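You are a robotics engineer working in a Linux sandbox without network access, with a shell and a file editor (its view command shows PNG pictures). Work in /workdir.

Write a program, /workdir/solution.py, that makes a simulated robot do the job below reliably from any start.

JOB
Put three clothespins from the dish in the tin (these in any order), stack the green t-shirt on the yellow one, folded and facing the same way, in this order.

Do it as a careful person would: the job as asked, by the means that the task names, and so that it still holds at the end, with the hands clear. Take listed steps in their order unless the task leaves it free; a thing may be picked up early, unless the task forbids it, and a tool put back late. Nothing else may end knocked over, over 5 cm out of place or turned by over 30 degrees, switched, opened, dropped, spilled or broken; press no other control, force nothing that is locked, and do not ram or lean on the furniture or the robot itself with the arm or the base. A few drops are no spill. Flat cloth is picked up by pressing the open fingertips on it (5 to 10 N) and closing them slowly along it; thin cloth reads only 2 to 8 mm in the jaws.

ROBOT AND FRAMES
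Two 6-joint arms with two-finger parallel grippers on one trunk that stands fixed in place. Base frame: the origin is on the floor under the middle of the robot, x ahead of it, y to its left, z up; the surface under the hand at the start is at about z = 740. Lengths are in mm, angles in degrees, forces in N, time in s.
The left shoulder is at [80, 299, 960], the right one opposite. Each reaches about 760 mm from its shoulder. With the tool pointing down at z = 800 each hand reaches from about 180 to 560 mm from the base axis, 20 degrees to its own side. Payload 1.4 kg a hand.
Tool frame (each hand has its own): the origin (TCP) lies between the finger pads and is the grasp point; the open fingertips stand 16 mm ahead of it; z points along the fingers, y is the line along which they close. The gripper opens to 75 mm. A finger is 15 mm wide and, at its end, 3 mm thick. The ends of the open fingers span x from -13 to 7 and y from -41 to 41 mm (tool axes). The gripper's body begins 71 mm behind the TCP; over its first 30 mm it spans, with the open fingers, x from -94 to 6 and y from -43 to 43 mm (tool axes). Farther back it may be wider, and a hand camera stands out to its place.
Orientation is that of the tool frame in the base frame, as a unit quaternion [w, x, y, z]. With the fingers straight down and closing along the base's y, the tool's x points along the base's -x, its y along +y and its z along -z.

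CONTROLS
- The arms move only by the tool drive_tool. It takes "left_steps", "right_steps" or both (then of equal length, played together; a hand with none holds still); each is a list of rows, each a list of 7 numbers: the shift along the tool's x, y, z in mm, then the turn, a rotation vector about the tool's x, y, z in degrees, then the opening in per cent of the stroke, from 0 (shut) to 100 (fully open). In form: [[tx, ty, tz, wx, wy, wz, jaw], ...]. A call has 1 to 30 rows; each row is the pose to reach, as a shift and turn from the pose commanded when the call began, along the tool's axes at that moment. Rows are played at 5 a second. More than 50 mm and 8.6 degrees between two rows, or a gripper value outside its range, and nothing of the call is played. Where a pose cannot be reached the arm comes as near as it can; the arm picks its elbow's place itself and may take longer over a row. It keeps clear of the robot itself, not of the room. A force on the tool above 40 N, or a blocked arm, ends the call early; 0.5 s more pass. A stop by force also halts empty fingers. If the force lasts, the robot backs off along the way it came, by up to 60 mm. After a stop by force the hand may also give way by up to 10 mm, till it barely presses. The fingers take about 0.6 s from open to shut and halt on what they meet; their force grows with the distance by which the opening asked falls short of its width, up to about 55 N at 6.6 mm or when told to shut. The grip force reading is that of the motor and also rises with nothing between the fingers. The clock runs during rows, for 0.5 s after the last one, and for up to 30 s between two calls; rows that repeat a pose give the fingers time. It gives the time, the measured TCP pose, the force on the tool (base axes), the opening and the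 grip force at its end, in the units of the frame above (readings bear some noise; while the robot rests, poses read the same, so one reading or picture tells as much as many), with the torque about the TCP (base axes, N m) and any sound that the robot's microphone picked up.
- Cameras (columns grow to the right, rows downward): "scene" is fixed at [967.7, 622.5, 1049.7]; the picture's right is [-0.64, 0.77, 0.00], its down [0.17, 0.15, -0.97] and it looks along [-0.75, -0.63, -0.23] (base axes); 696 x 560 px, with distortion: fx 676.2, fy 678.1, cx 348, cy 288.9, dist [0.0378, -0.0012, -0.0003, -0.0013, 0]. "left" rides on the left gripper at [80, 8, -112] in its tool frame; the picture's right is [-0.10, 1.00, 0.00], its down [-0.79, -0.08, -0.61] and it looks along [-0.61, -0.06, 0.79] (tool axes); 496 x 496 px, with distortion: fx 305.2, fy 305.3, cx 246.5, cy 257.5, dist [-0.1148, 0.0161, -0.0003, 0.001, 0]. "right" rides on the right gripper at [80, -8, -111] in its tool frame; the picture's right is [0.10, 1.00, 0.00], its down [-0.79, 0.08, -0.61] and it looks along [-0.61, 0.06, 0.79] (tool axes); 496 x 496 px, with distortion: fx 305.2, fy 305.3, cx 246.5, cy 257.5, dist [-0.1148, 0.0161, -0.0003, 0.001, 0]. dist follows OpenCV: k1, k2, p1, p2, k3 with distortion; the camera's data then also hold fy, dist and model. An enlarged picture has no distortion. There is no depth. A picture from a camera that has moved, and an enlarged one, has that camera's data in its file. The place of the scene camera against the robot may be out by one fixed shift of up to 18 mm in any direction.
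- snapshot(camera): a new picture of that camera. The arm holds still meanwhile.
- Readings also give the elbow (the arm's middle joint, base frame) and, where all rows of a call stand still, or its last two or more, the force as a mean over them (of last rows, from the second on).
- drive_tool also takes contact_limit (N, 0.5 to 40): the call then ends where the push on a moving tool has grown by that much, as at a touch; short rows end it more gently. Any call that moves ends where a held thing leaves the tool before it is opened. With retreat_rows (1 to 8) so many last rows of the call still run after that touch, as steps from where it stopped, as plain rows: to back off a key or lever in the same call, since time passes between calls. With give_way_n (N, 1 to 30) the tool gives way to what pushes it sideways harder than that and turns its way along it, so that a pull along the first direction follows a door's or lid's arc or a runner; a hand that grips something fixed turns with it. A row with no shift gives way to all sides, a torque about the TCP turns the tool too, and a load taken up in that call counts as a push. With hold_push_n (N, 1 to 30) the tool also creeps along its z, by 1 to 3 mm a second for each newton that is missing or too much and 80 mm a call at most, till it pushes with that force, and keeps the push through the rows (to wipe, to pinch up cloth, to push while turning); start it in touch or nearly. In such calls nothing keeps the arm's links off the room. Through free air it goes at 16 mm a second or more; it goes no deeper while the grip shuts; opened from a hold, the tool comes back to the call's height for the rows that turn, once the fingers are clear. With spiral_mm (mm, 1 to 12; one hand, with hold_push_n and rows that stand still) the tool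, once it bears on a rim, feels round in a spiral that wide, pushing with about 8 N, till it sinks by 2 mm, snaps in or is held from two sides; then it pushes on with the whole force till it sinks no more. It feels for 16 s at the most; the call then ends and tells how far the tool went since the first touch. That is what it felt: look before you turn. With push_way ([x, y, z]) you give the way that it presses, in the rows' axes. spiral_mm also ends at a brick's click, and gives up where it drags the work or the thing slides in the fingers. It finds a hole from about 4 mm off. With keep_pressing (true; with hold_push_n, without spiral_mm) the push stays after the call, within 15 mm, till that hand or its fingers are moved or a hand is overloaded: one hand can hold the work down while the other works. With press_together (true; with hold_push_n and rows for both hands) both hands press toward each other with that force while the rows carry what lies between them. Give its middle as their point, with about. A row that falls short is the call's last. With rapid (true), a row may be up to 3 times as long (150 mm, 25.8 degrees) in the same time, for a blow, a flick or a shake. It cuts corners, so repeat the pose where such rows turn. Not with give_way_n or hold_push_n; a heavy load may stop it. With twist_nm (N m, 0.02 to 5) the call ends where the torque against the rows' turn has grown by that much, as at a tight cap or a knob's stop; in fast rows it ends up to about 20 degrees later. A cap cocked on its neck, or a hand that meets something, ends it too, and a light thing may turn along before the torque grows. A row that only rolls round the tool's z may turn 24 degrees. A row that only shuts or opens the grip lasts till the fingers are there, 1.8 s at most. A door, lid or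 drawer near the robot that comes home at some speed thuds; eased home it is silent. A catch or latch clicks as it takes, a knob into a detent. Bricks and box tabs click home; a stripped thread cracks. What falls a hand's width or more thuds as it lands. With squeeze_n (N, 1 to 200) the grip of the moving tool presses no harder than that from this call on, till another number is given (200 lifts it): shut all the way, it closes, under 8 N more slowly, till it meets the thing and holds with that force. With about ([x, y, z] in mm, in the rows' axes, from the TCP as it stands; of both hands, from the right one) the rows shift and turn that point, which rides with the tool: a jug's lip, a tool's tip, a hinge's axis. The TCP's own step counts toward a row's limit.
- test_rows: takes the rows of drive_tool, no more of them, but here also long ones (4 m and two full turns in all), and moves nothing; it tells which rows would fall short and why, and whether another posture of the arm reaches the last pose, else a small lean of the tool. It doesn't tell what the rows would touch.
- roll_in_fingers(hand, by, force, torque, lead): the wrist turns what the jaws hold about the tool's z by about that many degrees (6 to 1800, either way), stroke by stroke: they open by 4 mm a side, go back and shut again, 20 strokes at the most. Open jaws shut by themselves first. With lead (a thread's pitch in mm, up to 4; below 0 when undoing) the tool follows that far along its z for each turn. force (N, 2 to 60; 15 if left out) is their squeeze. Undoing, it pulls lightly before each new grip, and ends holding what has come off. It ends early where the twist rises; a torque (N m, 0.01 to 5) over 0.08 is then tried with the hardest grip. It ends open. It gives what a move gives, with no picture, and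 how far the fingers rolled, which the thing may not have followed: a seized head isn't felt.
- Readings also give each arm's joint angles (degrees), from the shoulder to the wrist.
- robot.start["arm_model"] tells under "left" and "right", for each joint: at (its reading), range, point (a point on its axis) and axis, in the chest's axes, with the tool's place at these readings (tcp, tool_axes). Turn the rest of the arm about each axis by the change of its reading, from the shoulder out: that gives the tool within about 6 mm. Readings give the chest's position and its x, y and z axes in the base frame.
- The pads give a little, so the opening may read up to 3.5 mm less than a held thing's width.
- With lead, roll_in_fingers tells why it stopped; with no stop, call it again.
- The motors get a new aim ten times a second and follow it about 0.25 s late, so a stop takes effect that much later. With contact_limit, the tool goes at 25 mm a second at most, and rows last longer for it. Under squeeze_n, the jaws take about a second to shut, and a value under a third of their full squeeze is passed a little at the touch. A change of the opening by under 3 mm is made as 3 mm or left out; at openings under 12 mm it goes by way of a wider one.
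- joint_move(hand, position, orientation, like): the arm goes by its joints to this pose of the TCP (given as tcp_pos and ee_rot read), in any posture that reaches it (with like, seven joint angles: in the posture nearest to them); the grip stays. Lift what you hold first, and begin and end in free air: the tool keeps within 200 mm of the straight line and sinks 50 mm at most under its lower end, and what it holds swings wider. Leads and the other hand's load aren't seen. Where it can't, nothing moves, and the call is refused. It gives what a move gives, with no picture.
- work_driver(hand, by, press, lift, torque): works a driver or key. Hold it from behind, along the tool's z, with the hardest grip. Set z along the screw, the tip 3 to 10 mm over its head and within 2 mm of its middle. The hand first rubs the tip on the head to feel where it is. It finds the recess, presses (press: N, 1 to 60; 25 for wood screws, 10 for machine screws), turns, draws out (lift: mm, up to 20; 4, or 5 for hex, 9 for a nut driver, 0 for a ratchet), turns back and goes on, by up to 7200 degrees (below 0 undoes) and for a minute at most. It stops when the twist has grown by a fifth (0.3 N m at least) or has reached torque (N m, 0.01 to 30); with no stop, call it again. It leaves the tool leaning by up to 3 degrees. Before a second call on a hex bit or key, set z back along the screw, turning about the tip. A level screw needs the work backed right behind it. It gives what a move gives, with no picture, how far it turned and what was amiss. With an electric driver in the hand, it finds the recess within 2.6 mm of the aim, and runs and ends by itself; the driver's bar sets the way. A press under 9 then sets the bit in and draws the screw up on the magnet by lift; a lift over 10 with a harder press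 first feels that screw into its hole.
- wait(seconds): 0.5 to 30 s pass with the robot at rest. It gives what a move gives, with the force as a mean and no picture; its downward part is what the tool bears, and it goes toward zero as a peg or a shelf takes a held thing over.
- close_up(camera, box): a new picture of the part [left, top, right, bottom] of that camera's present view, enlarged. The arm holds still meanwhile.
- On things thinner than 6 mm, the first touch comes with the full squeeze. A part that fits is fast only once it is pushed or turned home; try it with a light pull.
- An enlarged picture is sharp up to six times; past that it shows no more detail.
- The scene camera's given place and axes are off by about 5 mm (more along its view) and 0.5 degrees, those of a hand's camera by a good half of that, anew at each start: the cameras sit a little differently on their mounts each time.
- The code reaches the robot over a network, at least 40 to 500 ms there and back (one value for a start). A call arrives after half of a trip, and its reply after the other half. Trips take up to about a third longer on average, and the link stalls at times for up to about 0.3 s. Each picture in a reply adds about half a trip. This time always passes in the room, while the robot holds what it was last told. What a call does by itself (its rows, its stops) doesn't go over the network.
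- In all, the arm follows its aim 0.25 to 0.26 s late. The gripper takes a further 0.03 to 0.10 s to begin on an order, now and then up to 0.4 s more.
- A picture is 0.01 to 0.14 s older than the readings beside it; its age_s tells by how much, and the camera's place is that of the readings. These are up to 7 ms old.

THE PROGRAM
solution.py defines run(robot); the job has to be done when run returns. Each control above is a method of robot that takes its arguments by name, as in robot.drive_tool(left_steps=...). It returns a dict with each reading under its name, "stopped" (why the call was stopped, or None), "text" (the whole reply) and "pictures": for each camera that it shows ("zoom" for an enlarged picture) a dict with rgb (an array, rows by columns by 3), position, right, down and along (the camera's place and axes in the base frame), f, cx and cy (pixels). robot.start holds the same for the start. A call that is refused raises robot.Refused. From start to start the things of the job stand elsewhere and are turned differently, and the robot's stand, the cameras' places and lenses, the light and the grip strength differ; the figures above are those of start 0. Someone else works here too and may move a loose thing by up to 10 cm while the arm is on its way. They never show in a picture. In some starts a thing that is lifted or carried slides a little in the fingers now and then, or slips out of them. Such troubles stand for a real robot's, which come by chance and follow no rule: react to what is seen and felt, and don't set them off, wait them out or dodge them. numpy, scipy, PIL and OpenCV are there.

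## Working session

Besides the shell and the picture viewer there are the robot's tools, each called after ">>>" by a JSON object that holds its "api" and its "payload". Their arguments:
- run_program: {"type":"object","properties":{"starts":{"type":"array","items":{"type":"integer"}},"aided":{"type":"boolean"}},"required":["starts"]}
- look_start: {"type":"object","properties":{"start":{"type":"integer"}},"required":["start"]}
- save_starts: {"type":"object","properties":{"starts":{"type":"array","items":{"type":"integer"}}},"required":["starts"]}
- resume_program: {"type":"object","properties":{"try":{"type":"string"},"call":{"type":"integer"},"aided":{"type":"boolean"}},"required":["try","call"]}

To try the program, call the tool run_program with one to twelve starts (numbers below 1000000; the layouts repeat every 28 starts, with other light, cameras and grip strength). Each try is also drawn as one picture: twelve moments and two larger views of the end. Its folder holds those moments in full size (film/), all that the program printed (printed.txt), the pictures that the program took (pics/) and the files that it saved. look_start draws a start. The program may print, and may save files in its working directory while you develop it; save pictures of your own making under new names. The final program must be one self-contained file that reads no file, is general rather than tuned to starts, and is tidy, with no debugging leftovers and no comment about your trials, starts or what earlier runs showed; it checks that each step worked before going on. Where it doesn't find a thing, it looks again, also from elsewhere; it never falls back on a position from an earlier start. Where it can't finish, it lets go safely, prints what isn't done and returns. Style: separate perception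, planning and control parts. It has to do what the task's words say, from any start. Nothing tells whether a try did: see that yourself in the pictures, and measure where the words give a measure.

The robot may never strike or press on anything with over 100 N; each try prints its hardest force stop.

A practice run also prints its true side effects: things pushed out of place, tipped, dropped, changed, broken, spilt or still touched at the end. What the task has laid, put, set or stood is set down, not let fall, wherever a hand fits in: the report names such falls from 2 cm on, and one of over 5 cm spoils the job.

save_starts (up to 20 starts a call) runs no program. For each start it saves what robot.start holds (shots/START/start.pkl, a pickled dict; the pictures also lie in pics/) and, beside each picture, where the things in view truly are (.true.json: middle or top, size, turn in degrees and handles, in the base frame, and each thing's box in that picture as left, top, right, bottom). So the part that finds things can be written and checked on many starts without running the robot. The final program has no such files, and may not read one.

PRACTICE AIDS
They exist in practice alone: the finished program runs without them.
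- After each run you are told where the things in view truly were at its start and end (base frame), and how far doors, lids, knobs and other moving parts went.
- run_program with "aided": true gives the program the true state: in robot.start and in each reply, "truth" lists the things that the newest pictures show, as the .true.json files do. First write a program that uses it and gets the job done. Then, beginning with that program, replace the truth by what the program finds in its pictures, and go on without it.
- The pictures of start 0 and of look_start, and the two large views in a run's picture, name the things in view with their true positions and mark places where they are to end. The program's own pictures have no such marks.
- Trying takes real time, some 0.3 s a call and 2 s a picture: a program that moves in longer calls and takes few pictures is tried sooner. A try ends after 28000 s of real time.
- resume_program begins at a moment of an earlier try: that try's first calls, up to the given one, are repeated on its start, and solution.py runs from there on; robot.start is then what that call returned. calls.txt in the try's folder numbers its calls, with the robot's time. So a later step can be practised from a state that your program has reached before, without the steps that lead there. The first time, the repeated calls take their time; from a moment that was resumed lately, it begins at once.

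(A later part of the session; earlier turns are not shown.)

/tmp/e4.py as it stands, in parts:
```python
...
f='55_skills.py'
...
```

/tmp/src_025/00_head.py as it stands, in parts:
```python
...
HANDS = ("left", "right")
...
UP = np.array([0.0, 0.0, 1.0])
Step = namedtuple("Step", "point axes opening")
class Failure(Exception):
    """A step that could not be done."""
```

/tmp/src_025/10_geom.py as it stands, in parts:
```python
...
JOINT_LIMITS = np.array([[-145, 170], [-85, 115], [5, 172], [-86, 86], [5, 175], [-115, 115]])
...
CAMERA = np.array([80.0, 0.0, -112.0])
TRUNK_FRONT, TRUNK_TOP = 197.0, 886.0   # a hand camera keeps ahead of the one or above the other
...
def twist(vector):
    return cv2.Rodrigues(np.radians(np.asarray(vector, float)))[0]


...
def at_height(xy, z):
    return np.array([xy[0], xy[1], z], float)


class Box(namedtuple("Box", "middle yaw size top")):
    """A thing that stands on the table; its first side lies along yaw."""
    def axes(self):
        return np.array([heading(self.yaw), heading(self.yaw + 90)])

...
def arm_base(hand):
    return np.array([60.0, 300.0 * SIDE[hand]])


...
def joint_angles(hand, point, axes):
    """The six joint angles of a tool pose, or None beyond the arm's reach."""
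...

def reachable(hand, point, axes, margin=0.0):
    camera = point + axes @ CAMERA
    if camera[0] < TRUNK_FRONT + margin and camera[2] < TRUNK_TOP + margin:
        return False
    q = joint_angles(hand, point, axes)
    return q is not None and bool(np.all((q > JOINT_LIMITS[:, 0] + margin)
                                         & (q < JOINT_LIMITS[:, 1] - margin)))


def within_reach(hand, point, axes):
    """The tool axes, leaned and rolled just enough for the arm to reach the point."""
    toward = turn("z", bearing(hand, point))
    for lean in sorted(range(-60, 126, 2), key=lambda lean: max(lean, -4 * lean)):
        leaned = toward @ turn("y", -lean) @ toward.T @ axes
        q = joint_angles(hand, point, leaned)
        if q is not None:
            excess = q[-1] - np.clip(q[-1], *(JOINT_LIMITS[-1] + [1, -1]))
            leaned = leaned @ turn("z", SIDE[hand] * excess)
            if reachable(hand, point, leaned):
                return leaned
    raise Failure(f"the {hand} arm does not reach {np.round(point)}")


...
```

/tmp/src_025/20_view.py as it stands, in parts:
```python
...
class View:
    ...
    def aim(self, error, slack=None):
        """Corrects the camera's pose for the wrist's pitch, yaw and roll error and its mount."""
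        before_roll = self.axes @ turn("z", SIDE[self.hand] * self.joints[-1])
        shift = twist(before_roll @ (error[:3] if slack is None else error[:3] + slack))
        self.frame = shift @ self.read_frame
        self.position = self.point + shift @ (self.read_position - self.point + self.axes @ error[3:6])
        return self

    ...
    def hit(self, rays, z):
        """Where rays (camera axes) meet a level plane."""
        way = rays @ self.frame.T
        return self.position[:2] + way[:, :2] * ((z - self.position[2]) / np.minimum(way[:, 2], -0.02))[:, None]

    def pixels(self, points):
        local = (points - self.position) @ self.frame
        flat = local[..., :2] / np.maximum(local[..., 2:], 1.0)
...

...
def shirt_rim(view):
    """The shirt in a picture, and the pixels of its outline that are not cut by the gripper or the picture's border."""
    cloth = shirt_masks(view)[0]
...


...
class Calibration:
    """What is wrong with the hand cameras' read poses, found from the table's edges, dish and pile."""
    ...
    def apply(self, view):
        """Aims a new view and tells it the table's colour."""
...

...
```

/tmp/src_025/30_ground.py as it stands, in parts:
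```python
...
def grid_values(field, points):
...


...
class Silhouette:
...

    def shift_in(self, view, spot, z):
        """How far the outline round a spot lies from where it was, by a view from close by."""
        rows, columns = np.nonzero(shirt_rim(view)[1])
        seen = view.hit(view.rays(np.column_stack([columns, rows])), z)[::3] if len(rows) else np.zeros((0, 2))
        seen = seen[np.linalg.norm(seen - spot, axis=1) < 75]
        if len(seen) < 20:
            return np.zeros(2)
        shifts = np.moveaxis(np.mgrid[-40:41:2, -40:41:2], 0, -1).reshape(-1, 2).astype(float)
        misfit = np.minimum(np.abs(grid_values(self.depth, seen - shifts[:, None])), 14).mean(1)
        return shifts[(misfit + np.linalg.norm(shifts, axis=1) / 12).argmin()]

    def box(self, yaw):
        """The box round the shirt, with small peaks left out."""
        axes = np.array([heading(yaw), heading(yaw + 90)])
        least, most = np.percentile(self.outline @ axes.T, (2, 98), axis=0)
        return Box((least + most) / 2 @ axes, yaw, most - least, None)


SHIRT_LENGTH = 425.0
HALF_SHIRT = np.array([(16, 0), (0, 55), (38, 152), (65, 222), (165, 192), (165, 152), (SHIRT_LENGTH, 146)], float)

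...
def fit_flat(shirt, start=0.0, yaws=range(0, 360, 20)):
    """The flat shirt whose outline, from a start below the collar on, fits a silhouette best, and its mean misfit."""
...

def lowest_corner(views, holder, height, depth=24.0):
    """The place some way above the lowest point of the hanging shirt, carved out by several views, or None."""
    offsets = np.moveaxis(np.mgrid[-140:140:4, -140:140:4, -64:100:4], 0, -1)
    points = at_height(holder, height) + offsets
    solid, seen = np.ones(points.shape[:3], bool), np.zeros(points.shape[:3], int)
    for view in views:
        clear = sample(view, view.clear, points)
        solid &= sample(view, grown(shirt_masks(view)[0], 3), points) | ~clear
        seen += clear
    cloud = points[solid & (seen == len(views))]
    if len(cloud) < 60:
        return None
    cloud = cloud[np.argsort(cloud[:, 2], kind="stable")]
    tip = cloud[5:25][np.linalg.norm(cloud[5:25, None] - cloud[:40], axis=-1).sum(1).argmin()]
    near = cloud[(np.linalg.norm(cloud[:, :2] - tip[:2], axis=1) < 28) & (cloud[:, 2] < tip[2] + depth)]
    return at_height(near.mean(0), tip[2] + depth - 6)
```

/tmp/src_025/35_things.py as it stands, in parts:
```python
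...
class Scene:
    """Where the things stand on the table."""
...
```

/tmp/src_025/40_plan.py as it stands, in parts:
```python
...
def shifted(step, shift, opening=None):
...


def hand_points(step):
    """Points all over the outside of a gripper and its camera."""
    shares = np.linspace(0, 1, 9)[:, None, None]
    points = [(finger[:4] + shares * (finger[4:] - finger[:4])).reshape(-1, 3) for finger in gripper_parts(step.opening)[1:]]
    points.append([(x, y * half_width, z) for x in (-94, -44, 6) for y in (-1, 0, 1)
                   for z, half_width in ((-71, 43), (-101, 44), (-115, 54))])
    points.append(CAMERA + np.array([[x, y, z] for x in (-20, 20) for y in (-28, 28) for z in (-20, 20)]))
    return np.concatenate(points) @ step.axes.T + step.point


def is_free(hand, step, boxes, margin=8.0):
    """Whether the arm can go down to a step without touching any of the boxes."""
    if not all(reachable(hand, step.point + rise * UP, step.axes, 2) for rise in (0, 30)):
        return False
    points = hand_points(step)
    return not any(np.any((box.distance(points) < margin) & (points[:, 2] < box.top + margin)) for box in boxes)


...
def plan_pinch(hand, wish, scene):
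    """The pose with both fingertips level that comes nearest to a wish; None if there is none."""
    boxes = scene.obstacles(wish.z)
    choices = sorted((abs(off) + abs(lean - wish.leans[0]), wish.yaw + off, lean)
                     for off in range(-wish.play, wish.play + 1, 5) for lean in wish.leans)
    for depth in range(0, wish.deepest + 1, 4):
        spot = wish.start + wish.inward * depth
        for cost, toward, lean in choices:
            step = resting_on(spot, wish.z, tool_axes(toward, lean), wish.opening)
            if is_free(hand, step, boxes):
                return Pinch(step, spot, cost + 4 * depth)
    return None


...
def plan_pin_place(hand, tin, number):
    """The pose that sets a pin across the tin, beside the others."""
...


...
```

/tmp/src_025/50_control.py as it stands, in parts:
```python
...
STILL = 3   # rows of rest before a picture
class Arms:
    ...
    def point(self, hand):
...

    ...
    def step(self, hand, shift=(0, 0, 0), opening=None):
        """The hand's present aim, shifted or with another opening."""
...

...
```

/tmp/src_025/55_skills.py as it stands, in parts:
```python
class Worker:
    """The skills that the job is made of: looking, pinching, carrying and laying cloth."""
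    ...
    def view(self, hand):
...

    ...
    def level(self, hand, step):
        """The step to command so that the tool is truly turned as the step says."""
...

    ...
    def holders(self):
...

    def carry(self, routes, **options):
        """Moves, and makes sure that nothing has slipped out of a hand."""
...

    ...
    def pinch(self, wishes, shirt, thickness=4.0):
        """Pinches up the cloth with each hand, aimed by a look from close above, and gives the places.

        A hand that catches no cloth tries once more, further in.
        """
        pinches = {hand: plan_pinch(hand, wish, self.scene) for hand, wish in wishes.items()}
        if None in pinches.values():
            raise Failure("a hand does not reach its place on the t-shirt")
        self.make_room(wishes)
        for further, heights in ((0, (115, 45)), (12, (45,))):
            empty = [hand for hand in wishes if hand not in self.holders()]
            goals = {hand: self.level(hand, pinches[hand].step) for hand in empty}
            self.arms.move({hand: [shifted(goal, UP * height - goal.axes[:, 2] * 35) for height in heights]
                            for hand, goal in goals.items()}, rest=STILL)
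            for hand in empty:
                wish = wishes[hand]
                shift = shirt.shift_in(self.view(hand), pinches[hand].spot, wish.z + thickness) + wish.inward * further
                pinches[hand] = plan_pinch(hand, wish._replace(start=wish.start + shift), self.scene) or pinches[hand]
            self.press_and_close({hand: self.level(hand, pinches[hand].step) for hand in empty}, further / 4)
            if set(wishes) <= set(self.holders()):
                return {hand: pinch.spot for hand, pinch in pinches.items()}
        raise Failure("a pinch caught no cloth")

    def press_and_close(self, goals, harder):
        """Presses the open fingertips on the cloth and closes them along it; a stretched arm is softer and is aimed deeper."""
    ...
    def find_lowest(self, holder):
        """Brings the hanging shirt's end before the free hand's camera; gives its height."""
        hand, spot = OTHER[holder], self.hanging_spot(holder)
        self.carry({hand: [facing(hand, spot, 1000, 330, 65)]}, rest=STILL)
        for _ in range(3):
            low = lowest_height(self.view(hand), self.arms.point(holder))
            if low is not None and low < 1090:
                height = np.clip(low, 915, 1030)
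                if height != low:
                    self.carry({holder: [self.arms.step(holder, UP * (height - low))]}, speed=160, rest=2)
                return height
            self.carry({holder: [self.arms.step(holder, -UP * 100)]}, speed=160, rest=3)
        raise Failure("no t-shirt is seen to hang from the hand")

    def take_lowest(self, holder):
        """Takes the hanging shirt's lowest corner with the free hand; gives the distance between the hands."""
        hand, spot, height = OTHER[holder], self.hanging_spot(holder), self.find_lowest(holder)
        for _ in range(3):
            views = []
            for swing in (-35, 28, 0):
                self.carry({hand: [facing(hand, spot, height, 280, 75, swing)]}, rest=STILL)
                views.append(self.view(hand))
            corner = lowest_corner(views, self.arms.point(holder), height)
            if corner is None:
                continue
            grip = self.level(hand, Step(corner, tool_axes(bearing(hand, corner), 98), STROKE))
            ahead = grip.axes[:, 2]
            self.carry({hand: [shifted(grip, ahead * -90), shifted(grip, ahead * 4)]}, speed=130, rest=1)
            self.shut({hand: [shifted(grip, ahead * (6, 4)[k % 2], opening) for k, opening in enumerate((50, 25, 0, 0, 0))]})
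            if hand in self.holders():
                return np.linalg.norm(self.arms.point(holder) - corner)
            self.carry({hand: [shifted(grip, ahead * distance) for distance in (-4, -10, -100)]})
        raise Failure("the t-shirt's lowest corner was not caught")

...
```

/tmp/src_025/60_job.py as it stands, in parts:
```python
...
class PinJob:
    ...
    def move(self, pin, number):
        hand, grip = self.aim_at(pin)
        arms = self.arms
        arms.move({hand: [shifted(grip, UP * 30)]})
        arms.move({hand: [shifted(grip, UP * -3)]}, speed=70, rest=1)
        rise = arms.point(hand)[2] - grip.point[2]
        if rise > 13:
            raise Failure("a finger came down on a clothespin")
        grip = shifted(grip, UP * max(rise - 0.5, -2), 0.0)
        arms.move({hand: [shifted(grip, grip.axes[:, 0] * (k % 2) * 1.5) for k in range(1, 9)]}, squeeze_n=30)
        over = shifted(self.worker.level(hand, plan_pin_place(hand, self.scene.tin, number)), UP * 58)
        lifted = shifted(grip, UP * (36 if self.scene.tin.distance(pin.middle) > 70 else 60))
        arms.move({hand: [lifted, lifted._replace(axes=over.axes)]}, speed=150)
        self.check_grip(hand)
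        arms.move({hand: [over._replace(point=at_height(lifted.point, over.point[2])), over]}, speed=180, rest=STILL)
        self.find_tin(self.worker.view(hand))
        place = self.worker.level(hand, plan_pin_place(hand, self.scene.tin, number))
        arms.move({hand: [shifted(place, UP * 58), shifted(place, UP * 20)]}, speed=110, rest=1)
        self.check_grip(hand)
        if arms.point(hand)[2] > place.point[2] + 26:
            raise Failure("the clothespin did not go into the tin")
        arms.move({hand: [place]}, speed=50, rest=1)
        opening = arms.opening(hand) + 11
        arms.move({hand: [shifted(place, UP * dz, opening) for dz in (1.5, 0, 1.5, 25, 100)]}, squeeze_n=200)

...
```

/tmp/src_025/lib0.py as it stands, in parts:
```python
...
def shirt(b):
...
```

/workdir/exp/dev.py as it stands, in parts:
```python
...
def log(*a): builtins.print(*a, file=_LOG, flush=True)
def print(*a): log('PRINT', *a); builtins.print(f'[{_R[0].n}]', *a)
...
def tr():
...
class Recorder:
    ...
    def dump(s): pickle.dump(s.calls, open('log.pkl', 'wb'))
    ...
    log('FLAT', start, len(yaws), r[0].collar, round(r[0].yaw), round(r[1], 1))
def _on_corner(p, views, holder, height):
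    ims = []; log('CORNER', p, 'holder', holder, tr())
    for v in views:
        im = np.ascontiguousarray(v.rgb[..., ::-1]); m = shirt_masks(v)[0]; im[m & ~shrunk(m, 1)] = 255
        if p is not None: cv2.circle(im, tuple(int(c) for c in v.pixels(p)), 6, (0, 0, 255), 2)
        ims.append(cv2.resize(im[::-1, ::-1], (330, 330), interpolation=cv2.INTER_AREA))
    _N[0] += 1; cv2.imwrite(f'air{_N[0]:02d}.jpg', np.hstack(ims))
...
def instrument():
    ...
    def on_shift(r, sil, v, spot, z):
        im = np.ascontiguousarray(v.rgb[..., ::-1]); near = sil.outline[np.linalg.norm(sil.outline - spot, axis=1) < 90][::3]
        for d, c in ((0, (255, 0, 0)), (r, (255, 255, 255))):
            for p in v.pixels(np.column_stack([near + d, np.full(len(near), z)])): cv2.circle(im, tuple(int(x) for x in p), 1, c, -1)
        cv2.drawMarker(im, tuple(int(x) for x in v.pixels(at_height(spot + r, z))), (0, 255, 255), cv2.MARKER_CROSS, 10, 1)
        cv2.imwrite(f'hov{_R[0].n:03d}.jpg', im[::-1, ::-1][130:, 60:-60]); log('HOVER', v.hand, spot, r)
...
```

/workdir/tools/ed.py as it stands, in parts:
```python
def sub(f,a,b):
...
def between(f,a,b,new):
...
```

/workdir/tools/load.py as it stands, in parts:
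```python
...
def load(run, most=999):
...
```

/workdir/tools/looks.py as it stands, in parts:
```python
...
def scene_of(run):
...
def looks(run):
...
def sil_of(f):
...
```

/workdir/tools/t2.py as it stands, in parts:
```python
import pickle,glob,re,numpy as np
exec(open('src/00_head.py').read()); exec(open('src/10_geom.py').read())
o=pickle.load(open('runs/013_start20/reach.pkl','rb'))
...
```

View /workdir/v/a.jpg

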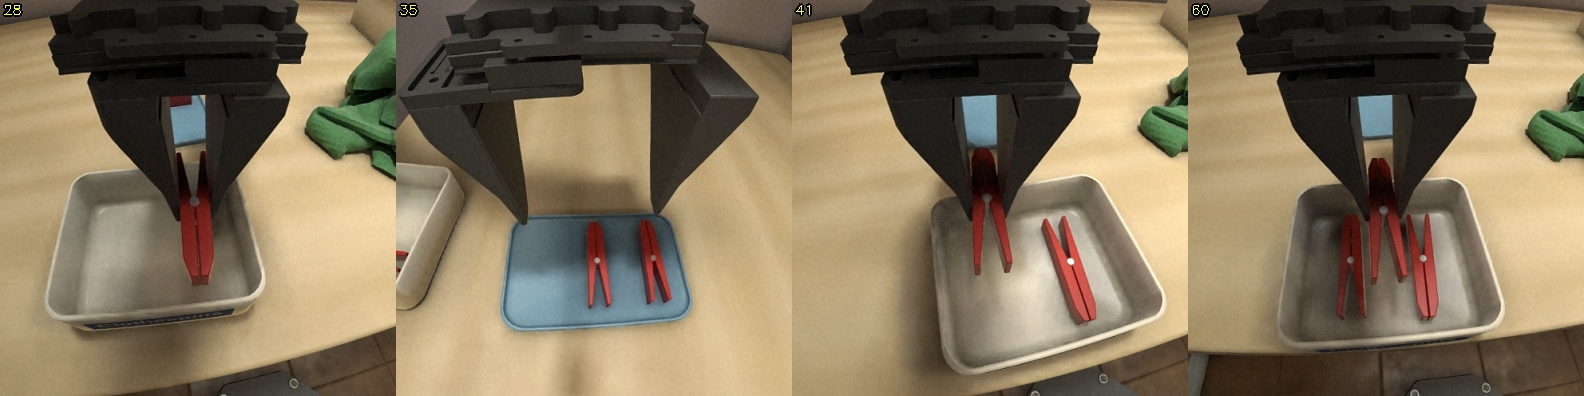

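```bash
cd /workdir; cat > /tmp/e.py <<'E'
exec(open('tools/ed.py').read())
sub('60_job.py',"plan_pin_place(hand, self.scene.tin, number)), UP * 58)","plan_pin_place(hand, self.scene.tin, number)), UP * 76)")
between('30_ground.py',"    def shift_in(self","    def box(self",'''    def shift_in(self, view, spot, z):
        """How far the outline round a spot lies from where it was, by a view from close by.

        A stretched arm sags, so that the table seems higher; a slanting view takes much of the shift for that.
        """
        rows, columns = np.nonzero(shirt_rim(view)[1])
        rays = view.rays(np.column_stack([columns, rows]))[::3] if len(rows) else np.zeros((0, 3))
        rays = rays[np.linalg.norm(view.hit(rays, z) - spot, axis=1) < 85]
        if len(rays) < 20:
            return np.zeros(3)
        shifts = np.moveaxis(np.mgrid[-30:31:2, -30:31:2], 0, -1).reshape(-1, 2).astype(float)
        play = np.interp(np.linalg.norm(spot - arm_base(view.hand)), (400, 650), (0.3, 1.5))
        fits = []
        for rise in range(-6, 25, 2):
            misfit = np.minimum(np.abs(grid_values(self.depth, view.hit(rays, z + rise) - shifts[:, None])), 14).mean(1)
            misfit += np.hypot(np.linalg.norm(shifts, axis=1), rise / play) / 12
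            fits.append((misfit.min(), *shifts[misfit.argmin()], rise))
        return np.array(min(fits)[1:])

''')
between('55_skills.py',"        for further, heights in ((0, (115, 45))","        raise Failure(\"a pinch caught no cloth\")",'''        for further, heights in ((0, (115, HOVER)), (12, (HOVER,))):
            empty, goals = [hand for hand in wishes if hand not in self.holders()], {}
            self.arms.move({hand: [hovering(self.level(hand, pinches[hand].step), height) for height in heights]
                            for hand in empty}, rest=STILL)
            for hand in empty:
                wish = wishes[hand]
                *shift, sag = shirt.shift_in(self.view(hand), wish.start, wish.z + thickness)
                wish = wish._replace(start=wish.start + shift + wish.inward * further)
                pinches[hand] = plan_pinch(hand, wish, self.scene) or pinches[hand]
                goals[hand] = shifted(self.level(hand, pinches[hand].step), UP * max(0.8 * sag - 4, 0))
            self.press_and_close(goals, further / 4)
            if set(wishes) <= set(self.holders()):
                return {hand: pinch.spot for hand, pinch in pinches.items()}
''')
sub('40_plan.py','''def hand_points(step):''','''HOVER = 45.0


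def hovering(step, height=HOVER):
    """The pose from which a hand looks at the place where it is going to pinch."""
    return shifted(step, UP * height - step.axes[:, 2] * 35)


def hand_points(step):''')
sub('40_plan.py',"    if not all(reachable(hand, step.point + rise * UP, step.axes, 2) for rise in (0, 30)):","    if not all(reachable(hand, stop.point, step.axes, 2) for stop in (step, shifted(step, UP * 30))):")
sub('40_plan.py',"            if is_free(hand, step, boxes):\n                return Pinch","            if is_free(hand, step, boxes) and clear_of_trunk(hovering(step).point, step.axes, 2):\n                return Pinch")
sub('40_plan.py',"    if not all(reachable(hand, stop.point, step.axes, 2) for stop in (step, shifted(step, UP * 30))):","    if not all(reachable(hand, step.point + rise * UP, step.axes, 2) for rise in (0, 30)):")
between('10_geom.py',"def reachable(","def within_reach",'''def clear_of_trunk(point, axes, margin=0.0):
    camera = point + axes @ CAMERA
    return camera[0] > TRUNK_FRONT + margin or camera[2] > TRUNK_TOP + margin


def reachable(hand, point, axes, margin=0.0):
    q = joint_angles(hand, point, axes)
    return q is not None and clear_of_trunk(point, axes, margin) and bool(
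        np.all((q > JOINT_LIMITS[:, 0] + margin) & (q < JOINT_LIMITS[:, 1] - margin)))


''')
sub('55_skills.py','''        for _ in range(3):
            views = []
            for swing in (-35, 28, 0):''','''        for further in (0, 10, 20):
            views = []
            for swing in (-35, 28, 0):''')
sub('55_skills.py',"            corner = lowest_corner(views, self.arms.point(holder), height)\n","            corner = lowest_corner(views, self.arms.point(holder), height, 24 + further)\n")
sub('55_skills.py',"            self.carry({hand: [shifted(grip, ahead * -90), shifted(grip, ahead * 4)]}, speed=130, rest=1)\n","            grip = shifted(grip, ahead * further / 2)\n            self.carry({hand: [shifted(grip, ahead * -90), shifted(grip, ahead * 4)]}, speed=130, rest=1)\n")
sub('30_ground.py',"def lowest_corner(views, holder, height, depth=24.0):","def lowest_corner(views, holder, height, depth):")
sub('exp/dev.py',"def _on_corner(p, views, holder, height):","def _on_corner(p, views, holder, height, depth):")
sub('exp/dev.py',"for d, c in ((0, (255, 0, 0)), (r, (255, 255, 255))):\n            for p in v.pixels(np.column_stack([near + d, np.full(len(near), z)]))","for d, c in ((0, (255, 0, 0)), (r, (255, 255, 255))):\n            for p in v.pixels(np.column_stack([near, np.full(len(near), z)]) + d)")
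sub('exp/dev.py',"at_height(spot + r, z)","at_height(spot, z) + r")
E
python3 /tmp/e.py
cat > exp/res.py <<'E'

def resumed(robot, run, call):
    """A worker in the state of an earlier try."""
    run = '/workdir/runs/' + run
    st = robot.wait(seconds=0.5); robot.start = dict(st, pictures={h: robot.snapshot(camera=h)['pictures'][h] for h in HANDS})
    w = Worker(robot); d = pickle.load(open(run + '/scene.pkl', 'rb')); pickle.dump(d, open('scene.pkl', 'wb'))
    sc = w.scene = Scene.__new__(Scene); cal = sc.calibration = Calibration.__new__(Calibration)
    cal.table, cal.error, cal.table_colour = d['table'], d['error'], d['colour']
    for n in ('tin', 'dish', 'pile', 'basket'): setattr(sc, n, d[n] and Box(*d[n]))
    def pose(r, h):
        q = r[h + '_ee_rot']; return np.array(r[h + '_tcp_pos'], float), Rotation.from_quat([*q[1:], q[0]]).as_matrix()
    s0 = pickle.load(open(run + '/start.pkl', 'rb')); aim = {h: Step(*pose(s0, h), 75.0) for h in HANDS}
    for name, kw, rep, _ in pickle.load(open(run + '/log.pkl', 'rb'))[:call]:
        if name != 'drive_tool': continue
        for h in HANDS:
            if rep['stopped']: aim[h] = Step(*pose(rep, h), rep[h + '_grip_width'])
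            elif h + '_steps' in kw:
                r = kw[h + '_steps'][-1]; a = aim[h]; aim[h] = Step(a.point + a.axes @ r[:3], a.axes @ twist(r[3:6]), r[6] * .75)
    log('RESUMED', {h: aim[h].point - w.arms.point(h) for h in HANDS}); w.arms.aim = aim
    return w
def sleeves(tag, shirt, yaw):
    flat, mis = fit_flat(shirt, 0, (yaw,)); t = tr(); loc = lambda p: np.append((np.array(p[:2]) - flat.collar) @ flat.axes().T, p[2]).round()
    builtins.print(tag, 'collar', flat.collar.round(), 'yaw', round(flat.yaw), 'mis', round(mis, 1), 'SL', loc(t['own_corners'][3]), 'SR', loc(t['own_corners'][2]), 'neck', loc(t['neck']), t['top_z'], t['lies_open'])
E
cat > /tmp/t15.py <<'E'
__name__='x'; exec(open('/workdir/tools/load.py').read()); exec(open('/workdir/tools/looks.py').read())
for s in (8,13,26):
    R=f'runs/025_start{s}'; V,_=load(R); sc=scene_of(R); sil=None; calls=pickle.load(open(R+'/log.pkl','rb')); pend=[]; n=0
    hv=sorted(int(f[-7:-4]) for f in glob.glob(R+'/hov*.jpg')); k=0; out=[]
    for l in open(R+'/log.txt'):
        w=l.split()
        if not w: continue
        if w[0]=='LOOK' and w[1]!='none': sil=sil_of(glob.glob(R+'/top%02d_*.pkl'%int(w[1]))[0])[0]
        if w[0]=='HOVER':
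            x=[float(a) for a in re.findall(r'-?\d+\.?\d*',l)]; v=[v for v in V if v.n==hv[k]][0]; k+=1; sc.calibration.apply(v)
            t=time.time(); r=sil.shift_in(v,np.array(x[:2]),744); t=time.time()-t
            if np.linalg.norm(x[:2]-arm_base(w[1]))>560: out.append(f"{w[1][0]} {np.array(x[2:]).astype(int)}->{r.astype(int)}")
    print(s,round(t,2),' ; '.join(out[:16]))
E
timeout 500 python3 /tmp/t15.py
```

```text
8 0.05 l [  8 -32]->[ -2 -18  16] ; l [ 14 -34]->[  0 -12  22] ; l [ 30 -32]->[  2 -10  22] ; r [6 8]->[4 8 2] ; l [ 10 -14]->[ 0 -2 22] ; l [ 18 -14]->[ 4 -8 14] ; l [ 32 -22]->[ 10 -12  20] ; l [-24 -40]->[-20 -16  24] ; l [ 20 -32]->[  2 -22  24] ; l [ 18 -26]->[  2 -20  24] ; l [ 18 -26]->[  2 -20  24] ; l [ 12 -16]->[-4 -4 24] ; l [ 22 -16]->[ 0 -4 20] ; l [ 30 -18]->[ 0 -4 24] ; l [ 36 -22]->[ 2 -6 24] ; l [ 22 -14]->[ 6 -6 14]
13 0.04 r [28 20]->[ 4  4 14] ; r [40 30]->[-2 -2 20] ; l [ 16 -10]->[ 4 -6 14] ; l [  4 -40]->[  0 -20  22] ; l [ 26 -36]->[-2 -8 20] ; l [ 36 -40]->[-4 -8 24] ; l [ 24 -34]->[  4 -14  16] ; l [ 36 -40]->[-4 -6 24] ; l [ 24 -36]->[  4 -14  16] ; l [ 34 -40]->[ -2 -14  22] ; l [14 -8]->[ 6 -6  8] ; l [18 -4]->[ 6 -6 10] ; r [16  8]->[ 4  6 10] ; l [16 -8]->[ 4  4 16] ; r [6 6]->[ 0 -2 12] ; r [10 10]->[4 6 8]
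26 0.05 l [4 2]->[4 2 0] ; l [4 6]->[4 6 2] ; l [4 2]->[0 2 2] ; r [10  2]->[4 2 4] ; l [0 8]->[0 8 6] ; r [12  0]->[ 6 -8 12] ; r [ 4 -4]->[ 2 -4  4]
```

```bash
cd /workdir && ls && wc -l src/*.py exp/*.py tools/* && cat tools/mk.sh && cat exp/res.py
```

```text
exp
pics
runs
shots
solution.py
src
start0
tools
v
    29 src/00_head.py
   147 src/10_geom.py
   339 src/20_view.py
   231 src/30_ground.py
   157 src/35_things.py
   273 src/40_plan.py
    95 src/50_control.py
   306 src/55_skills.py
   349 src/60_job.py
   107 src/lib0.py
   139 exp/dev.py
    57 exp/dev_old.py
    26 exp/e1.py
    71 exp/e10.py
    17 exp/e11.py
    26 exp/e2.py
    43 exp/e3.py
    93 exp/e4.py
    25 exp/e5.py
    25 exp/e6.py
    34 exp/e7.py
    11 exp/e8.py
    13 exp/e9.py
    18 exp/e_osc.py
   221 exp/job.py
    23 exp/res.py
    11 tools/armpts.py
    68 tools/ba.py
    42 tools/ba2.py
    16 tools/cal1.py
    28 tools/cal2.py
    22 tools/camerr.py
    21 tools/col.py
    83 tools/dry.py
     6 tools/ed.py
     3 tools/ev.sh
    20 tools/fake.py
    16 tools/folds.py
    19 tools/kin.py
    14 tools/lay.py
    34 tools/load.py
    18 tools/looks.py
     2 tools/mk.sh
    16 tools/mont.py
    16 tools/plot.py
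    18 tools/pol.py
    13 tools/pol2.py
    19 tools/scenes.py
    16 tools/seq.py
    10 tools/show.py
    10 tools/t1.py
    10 tools/t2.py
  3426 total
#!/bin/bash
cd /workdir; cat src/[0-9]*.py "$@" > solution.py; python3 -c "import ast;ast.parse(open('solution.py').read())"

def resumed(robot, run, call):
    """A worker in the state of an earlier try."""
    run = '/workdir/runs/' + run
    st = robot.wait(seconds=0.5); robot.start = dict(st, pictures={h: robot.snapshot(camera=h)['pictures'][h] for h in HANDS})
    w = Worker(robot); d = pickle.load(open(run + '/scene.pkl', 'rb')); pickle.dump(d, open('scene.pkl', 'wb'))
    sc = w.scene = Scene.__new__(Scene); cal = sc.calibration = Calibration.__new__(Calibration)
    cal.table, cal.error, cal.table_colour = d['table'], d['error'], d['colour']
    for n in ('tin', 'dish', 'pile', 'basket'): setattr(sc, n, d[n] and Box(*d[n]))
    def pose(r, h):
        q = r[h + '_ee_rot']; return np.array(r[h + '_tcp_pos'], float), Rotation.from_quat([*q[1:], q[0]]).as_matrix()
    s0 = pickle.load(open(run + '/start.pkl', 'rb')); aim = {h: Step(*pose(s0, h), 75.0) for h in HANDS}
    for name, kw, rep, _ in pickle.load(open(run + '/log.pkl', 'rb'))[:call]:
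        if name != 'drive_tool': continue
        for h in HANDS:
            if rep['stopped']: aim[h] = Step(*pose(rep, h), rep[h + '_grip_width'])
            elif h + '_steps' in kw:
                r = kw[h + '_steps'][-1]; a = aim[h]; aim[h] = Step(a.point + a.axes @ r[:3], a.axes @ twist(r[3:6]), r[6] * .75)
    log('RESUMED', {h: aim[h].point - w.arms.point(h) for h in HANDS}); w.arms.aim = aim
    return w
def sleeves(tag, shirt, yaw):
    flat, mis = fit_flat(shirt, 0, (yaw,)); t = tr(); loc = lambda p: np.append((np.array(p[:2]) - flat.collar) @ flat.axes().T, p[2]).round()
    builtins.print(tag, 'collar', flat.collar.round(), 'yaw', round(flat.yaw), 'mis', round(mis, 1), 'SL', loc(t['own_corners'][3]), 'SR', loc(t['own_corners'][2]), 'neck', loc(t['neck']), t['top_z'], t['lies_open'])
```

```bash
cd /workdir && cat src/60_job.py
```

```text
# ----------------------------------------------------------------------------
# The job's steps
# ----------------------------------------------------------------------------

class PinJob:
    """Moves three pins into the tin."""

    COUNT = 3

    def __init__(self, worker):
        self.worker, self.arms, self.scene = worker, worker.arms, worker.scene

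    def do(self):
        placed = 0
        for attempt in range(5 * self.COUNT):
            try:
                if placed >= self.COUNT and self.count() >= self.COUNT:
                    return self.find_dish()
                pins = self.find_loose_pins()
                if not pins:
                    break
                self.move(pins[(attempt - placed) // 2 % len(pins)], placed)
                placed += 1
            except self.worker.troubles as trouble:
                print(f"Trying again: {trouble}.")
                self.back_off()
        if self.count() < self.COUNT - (placed >= self.COUNT):
            raise Failure("not all three clothespins are seen in the tin")

    def view_over(self, spot):
        self.worker.make_room(["left"])
        return self.worker.view_from("left", at_height(spot - [42, 0], 965), 0, 0)

    def count(self):
        """How many pins are seen in the tin."""
        view = self.view_over(self.scene.tin.middle)
        self.find_tin(view)
        return round(pins_inside(view, self.scene.tin))

    def loose_pins(self, view):
        return [pin for pin in find_pins(view) if self.scene.tin.distance(pin.middle) > 0]

    def find_loose_pins(self):
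        """Pins outside of the tin, nearest first; looks at the dish, and then all round it."""
        tin, dish = self.scene.tin.middle, self.scene.dish.middle
        for spot in (dish, tin, (tin + dish) / 2 - [0, 170], (tin + dish) / 2 + [0, 150]):
            loose = self.loose_pins(self.view_over(spot))
            if loose:
                break
        return sorted(loose, key=lambda pin: pin.middle[0])

    def find_dish(self):
        """Brings the dish's place up to date; gripping pins may have dragged it."""
        known = self.scene.dish
        self.scene.dish = find_slab([self.view_over(known.middle)], "blue", DISH, around(known.middle, 140), 0.2) or known

    def find_tin(self, view):
        """Brings the tin's place up to date, with new views if it does not seem to be where it was."""
        known, hand = self.scene.tin, view.hand
        tin = find_container([view], TIN, around(known.middle, 130), 0.3)
        if tin is None or np.linalg.norm(tin.middle - known.middle) > 12 or abs(wrap(tin.yaw - known.yaw, 180)) > 10:
            views = []
            for offset, yaw in (((10, 70), -30), ((-40, 0), 0), ((10, -70), 30)):
                pose = looking(hand, at_height(known.middle + offset, 950), 0, yaw)
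                self.arms.move({hand: [pose._replace(opening=self.arms.aim[hand].opening)]}, rest=STILL)
                views.append(self.worker.view(hand))
            tin = find_container(views, TIN, around(known.middle, 160), 0.55)
        if tin is None:
            raise Failure("the tin is not to be seen")
        self.scene.tin = tin._replace(yaw=known.yaw + wrap(tin.yaw - known.yaw, 180))

    def move(self, pin, number):
        hand, grip = self.aim_at(pin)
        arms = self.arms
        arms.move({hand: [shifted(grip, UP * 30)]})
        arms.move({hand: [shifted(grip, UP * -3)]}, speed=70, rest=1)
        rise = arms.point(hand)[2] - grip.point[2]
        if rise > 13:
            raise Failure("a finger came down on a clothespin")
        grip = shifted(grip, UP * max(rise - 0.5, -2), 0.0)
        arms.move({hand: [shifted(grip, grip.axes[:, 0] * (k % 2) * 1.5) for k in range(1, 9)]}, squeeze_n=30)
        over = shifted(self.worker.level(hand, plan_pin_place(hand, self.scene.tin, number)), UP * 76)
        lifted = shifted(grip, UP * (36 if self.scene.tin.distance(pin.middle) > 70 else 60))
        arms.move({hand: [lifted, lifted._replace(axes=over.axes)]}, speed=150)
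        self.check_grip(hand)
        arms.move({hand: [over._replace(point=at_height(lifted.point, over.point[2])), over]}, speed=180, rest=STILL)
        self.find_tin(self.worker.view(hand))
        place = self.worker.level(hand, plan_pin_place(hand, self.scene.tin, number))
        arms.move({hand: [shifted(place, UP * 58), shifted(place, UP * 20)]}, speed=110, rest=1)
        self.check_grip(hand)
        if arms.point(hand)[2] > place.point[2] + 26:
            raise Failure("the clothespin did not go into the tin")
        arms.move({hand: [place]}, speed=50, rest=1)
        opening = arms.opening(hand) + 11
        arms.move({hand: [shifted(place, UP * dz, opening) for dz in (1.5, 0, 1.5, 25, 100)]}, squeeze_n=200)

    def aim_at(self, pin):
        """Hovers over a pin till a look from there finds it under the fingers."""
        hand, grip = plan_pin_grip(pin, self.scene.tin, [])
        for _ in range(4):
            self.worker.make_room([hand])
            self.arms.move({hand: [shifted(self.worker.level(hand, grip), UP * 95, STROKE)]}, rest=STILL)
            seen = sorted(self.loose_pins(self.worker.view(hand)), key=lambda other: np.linalg.norm(other.middle - pin.middle))
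            if not seen:
                break
            hovering, expected, pin = hand, pin, seen[0]
            hand, grip = plan_pin_grip(pin, self.scene.tin, seen[1:])
            if hand == hovering and np.linalg.norm(pin.middle - expected.middle) < 25:
                return hand, self.worker.level(hand, grip)
        raise Failure("a clothespin is not where it was")

    def check_grip(self, hand):
        if not 6 < self.arms.opening(hand) < 27:
            raise Failure("the hand holds no clothespin")

    def back_off(self):
        """Sets down a pin that is still held, on the free table, and lifts the hands."""
        arms = self.arms
        for hand in self.worker.holders():
            spot = np.array([self.scene.tin.middle[0] + 60, self.scene.lane()[1] - 60])
            down = self.worker.level(hand, tips_at(spot, TABLE_Z + 4, tool_axes(bearing(hand, spot))))
            arms.move({hand: [arms.step(hand, UP * 70), shifted(down, UP * 90), down]}, speed=100)
        arms.move({hand: [arms.step(hand, UP * dz, max(arms.opening(hand), 30)) for dz in (2, 0, max(900 - arms.aim[hand].point[2], 2))]
                   for hand in HANDS}, squeeze_n=200)


class ShirtJob:
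    """Spreads the green shirt face down, folds it and lays it on the pile."""

    SIDE_FOLD, HEM_FOLD = 86.0, 66.0    # half widths at the chest and at the hem
    HEM_SHORT = 96.0                    # the strip's length less the way of the hands that fold it
    MOST_STEPS, MOST_FOLDS = 45, 5

    def __init__(self, worker):
        self.worker, self.arms, self.scene = worker, worker.arms, worker.scene
        self.bed, self.hem_spot, self.home = plan_bed(self.scene), plan_hem_spot(self.scene), None
        self.holds, self.pick_ups, self.folds = [], 0, 0

    def do(self):
        for _ in range(self.MOST_STEPS):
            try:
                self.return_pile()
                shirt = self.worker.look_at_shirt()
                flat = self.ready_to_fold(shirt)
                if flat is None:
                    self.spread(shirt)
                    continue
                self.holds, self.folds = [], self.folds + 1
                self.fold_sides(shirt, flat)
                self.fold_hem(flat.yaw)
                fault = self.stack(flat.yaw)
                if fault is None or self.folds >= self.MOST_FOLDS:
                    break
                print(f"Folding again: {fault}.")
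            except self.worker.troubles as trouble:
                print(f"Trying again: {trouble}.")
                self.worker.recover()
        else:
            fault = "the green t-shirt is not folded and stacked"
        self.return_pile()
        if fault is not None:
            raise Failure(fault)

    # Spreading

    def ready_to_fold(self, shirt):
        """The shirt's place if it lies flat and face down on its bed, else None."""
        flat, misfit = fit_flat(shirt, 0, (self.bed.yaw,))
        body_misfit = fit_flat(shirt, 270, (flat.yaw,))[1]
        patience = 1 + 0.15 * max(self.holds.count("hem") - 1, 0)
        on_bed = abs(flat.yaw - self.bed.yaw) < 12 and np.linalg.norm(flat.collar - self.bed.collar) < 50
        if on_bed and misfit < 10 * patience and body_misfit < 7 * patience and shirt.print_area() < 500:
            return flat
        return None

    def spread(self, shirt):
        """Lifts the shirt by the best hold that it offers and lays it out; starts afresh where that leads nowhere."""
        worker, bed = self.worker, self.bed
        name, wishes = plan_hold(shirt, self.scene, self.holds[-1] if self.holds else None) or (None, None)
        if name is None or len(self.holds) >= 10 or self.holds[-3:] == [name] * 3:
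            name, wishes = None, plan_pick_up(shirt, self.scene, self.pick_ups % 3)
            self.holds, self.pick_ups = [], self.pick_ups + 1
        self.holds.append(name)
        middle = np.array([470.0, np.clip(self.scene.lane_middle(), -70, 70)])
        if len(wishes) == 1:
            (holder, wish), = wishes.items()
            worker.hang_up(holder, wish, shirt)
            length = worker.take_lowest(holder)
            gap = np.clip(0.75 * length, 200, 330)
            worker.carry_abreast([(middle, 1270, gap, 80, 80)])
            worker.lay_toward(worker.stretch(middle, 1270, max(gap, length - 20), 80, 80), 310, 320, roll=80)
        elif name == "hem":
            worker.pinch(wishes, shirt)
            worker.lift(bed.place(260, 0), 220)
            worker.carry_abreast([(bed.place(110, 0), 1190, 220, 45)])
            gap = worker.stretch(bed.place(110, 0), 1190, 235, 45)
            if gap < 318:
                worker.lay_away(gap, bed)
            else:
                self.holds[-1] = "side"
                worker.lay_toward(gap, 310, 320)
        else:
            worker.pinch(wishes, shirt)
            worker.lift(middle, 260)
            worker.carry_abreast([(middle, 1250, 280, 75)])
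            gap = worker.stretch(middle, 1250, 300, 75)
            worker.lay_toward(gap, *((300, 305, self.hem_spot) if name == "sleeves" else (310, 320)))

    # Folding

    def fold_sides(self, shirt, flat):
        """Folds in the corners of the hem, and then the sleeves, which those folds have moved."""
        along, across = flat.axes()
        hem = shirt.edge(shirt.section(flat.place(370, 0), across)[0], along)
        for hand in HANDS:
            self.fold_in(hand, shirt, flat, hem - along * 22, self.HEM_FOLD, opening=28.0, inset=6, rise=0.9, sweep=22)
        shirt = self.worker.look_at_shirt()
        neck = flat.place(0, find_neck(shirt, flat))
        chest = hem + unit(neck - hem) * 305
        chest += across * ((neck - chest) @ across) / 2
        for hand in HANDS:
            self.fold_in(hand, shirt, flat, chest, self.SIDE_FOLD, opening=36.0, inset=12, rise=0.65, sweep=45)

    def fold_in(self, hand, shirt, flat, middle, half_width, opening, inset, rise, sweep):
        """Folds the edge that lies abreast of a place on the shirt's middle line in, along a line at half_width."""
        outward = flat.axes()[1] * SIDE[hand]
        wish = Wish(shirt.edge(middle, outward) - outward * inset, -outward, 60, opening, flat.yaw, 25)
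        travel = 2 * ((self.worker.pinch({hand: wish}, shirt)[hand] - middle) @ outward - half_width) - 16
        self.worker.fold_over({hand: -outward * max(travel, 30)}, rise, 6, sweep, opening * 2 / 3)

    def fold_hem(self, yaw):
        """Folds the strip's hem up to the middle of its shoulders."""
        worker, along, across = self.worker, heading(yaw), heading(yaw + 90)
        strip = worker.look_at_shirt(TABLE_Z + 10)
        box = strip.box(yaw)
        (chest, width), (hem, _) = (strip.section(box.place(share * box.size[0], 0), across) for share in (-0.3, 0.42))
        if not (150 < width < 215 and box.size[1] < 235 and box.size[0] > 380):
            raise Failure("the t-shirt's sides are not folded in")
        outward = {hand: unit(along + across * SIDE[hand]) for hand in HANDS}
        spots = worker.pinch({hand: Wish(strip.tip(way) - way * 20, -way, 48, 46.0, yaw - SIDE[hand] * 55, 10, (45, 48, 51))
                              for hand, way in outward.items()}, strip, 10)
        deeper = {hand: np.clip(box.size[0] / 2 - 20 - box.local(spot)[0], 0, 20) for hand, spot in spots.items()}
        worker.fold_over({hand: unit(chest - hem) * (box.size[0] - self.HEM_SHORT - 2 * deeper[hand]) for hand in HANDS},
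                         0.65, 14, 45, 24.0, {hand: tool_axes(yaw - SIDE[hand] * 80, 42) for hand in HANDS})

    # Stacking

    def stack(self, yaw):
        """Lays the packet on the pile; tells what is not neat about it there, or gives None."""
        packet = self.worker.look_at_shirt(TABLE_Z + 15)
        spots, length = self.find_fold(packet, yaw)
        if self.fetch_pile(np.linalg.norm(spots["left"] - spots["right"]), length):
            packet = self.worker.look_at_shirt(TABLE_Z + 15)
            spots, length = self.find_fold(packet, yaw)
        self.turn_onto_pile(packet, spots, yaw, length)
        return self.check_stack()

    def find_fold(self, packet, yaw):
        """The two places at which to take the packet's fold, and the packet's length."""
        along, across = heading(yaw), heading(yaw + 90)
        middle, width = packet.section(packet.edge(packet.middle, along) - along * 30, across)
        length = packet.box(yaw).size[0]
        if not (135 < width < 220 and 195 < length < 262):
            raise Failure("the t-shirt is not folded to size")
        gap = max(width - 38, 118)
        return {hand: packet.edge(middle + across * SIDE[hand] * gap / 2, along) - along * 12 for hand in HANDS}, length

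    def fetch_pile(self, gap, length):
        """Finds the pile and slides it within reach; tells whether it had to be slid."""
        for pushes in range(4):
            self.find_pile()
            shift = plan_pile_shift(self.scene.pile, gap - 10, length)
            if not shift.any():
                return pushes > 0
            self.worker.push_pile(shift + unit(shift) * 10)
        raise Failure("the pile does not come within reach")

    def return_pile(self):
        """Slides the pile back to where it stood; tells whether it had to be slid."""
        way_home = np.zeros(2) if self.home is None else self.home - self.scene.pile.middle
        if abs(way_home @ self.scene.pile.axes()[1]) < 20:
            return False
        self.worker.push_pile(way_home + unit(way_home) * 2)
        return True

    def views_of_pile(self):
        self.worker.make_room(["right"])
        pile = self.scene.pile
        return [self.worker.view_from("right", at_height(pile.place(along, across), z), 0, pile.yaw + yaw)
                for along, across, z, yaw in ((-75, 0, 1000, 0), (40, 70, 970, -25), (110, 0, 930, 0), (40, -70, 970, 25))]

    def find_pile(self):
        pile = find_slab(self.views_of_pile(), "yellow", PILE, around(self.scene.pile.middle, 200), 0.3)
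        if pile is None:
            raise Failure("the yellow t-shirt is not to be seen")
        self.scene.pile = pile
        if self.home is None:
            self.home = pile.middle

    def turn_onto_pile(self, packet, spots, yaw, length):
        """Lifts the packet by the corners of its fold, and lays it on the pile with its front up."""
        worker, pile = self.worker, self.scene.pile
        inward = {hand: heading(yaw - 90 * SIDE[hand]) for hand in HANDS}
        spots = worker.pinch({hand: Wish(spots[hand], way, 16, 50.0, angle_of(way), 0, FOLD_LEANS)
                              for hand, way in inward.items()}, packet, 15)
        middle, gap = (spots["left"] + spots["right"]) / 2, np.linalg.norm(spots["left"] - spots["right"])
        worker.carry_both([hold_fold(middle - heading(yaw) * back, TABLE_Z + height, yaw, gap)
                           for back, height in ((35, 90), (100, 190), (135, 255), (115, 305))], speed=150)
        worker.set_down(plan_lay_on_pile(pile, gap, length), 120)
        worker.let_go({hand: -heading(pile.yaw) * 22 for hand in HANDS}, 30.0)

    def look_at_stack(self):
        views = self.views_of_pile()
        shirt = find_shirt(views, self.scene.pile.top + 12)
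        if shirt is None or self.scene.pile.distance(shirt.middle) > 0:
            raise Failure("the green t-shirt is not on the pile")
        return shirt, views

    def check_stack(self):
        """Tells what is not neat about the stack, or gives None; a pile that was fetched is slid home and checked again."""
        shirt, views = self.look_at_stack()
        if edge_error(shirt, self.scene.pile, views) > 23:
            return "the green t-shirt's edges are not on the pile's"
        offset = self.scene.pile.middle - shirt.middle
        for _ in range(3):
            if shape_fault(shirt, self.scene.pile.yaw) or not self.return_pile():
                break
            shirt, _ = self.look_at_stack()
            self.scene.pile = self.scene.pile._replace(middle=shirt.middle + offset)
        return shape_fault(shirt, self.scene.pile.yaw)


def run(robot):
    worker = Worker(robot)
    try:
        worker.survey()
    except worker.troubles as trouble:
        print(f"Nothing is done: {trouble}.")
        return
    for job in (PinJob, ShirtJob):
        try:
            job(worker).do()
        except worker.troubles as trouble:
            print(f"Not done: {trouble}.")
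            worker.recover()
    try:
        worker.make_room([])
    except worker.troubles as trouble:
        print(f"The hands are not clear: {trouble}.")
```

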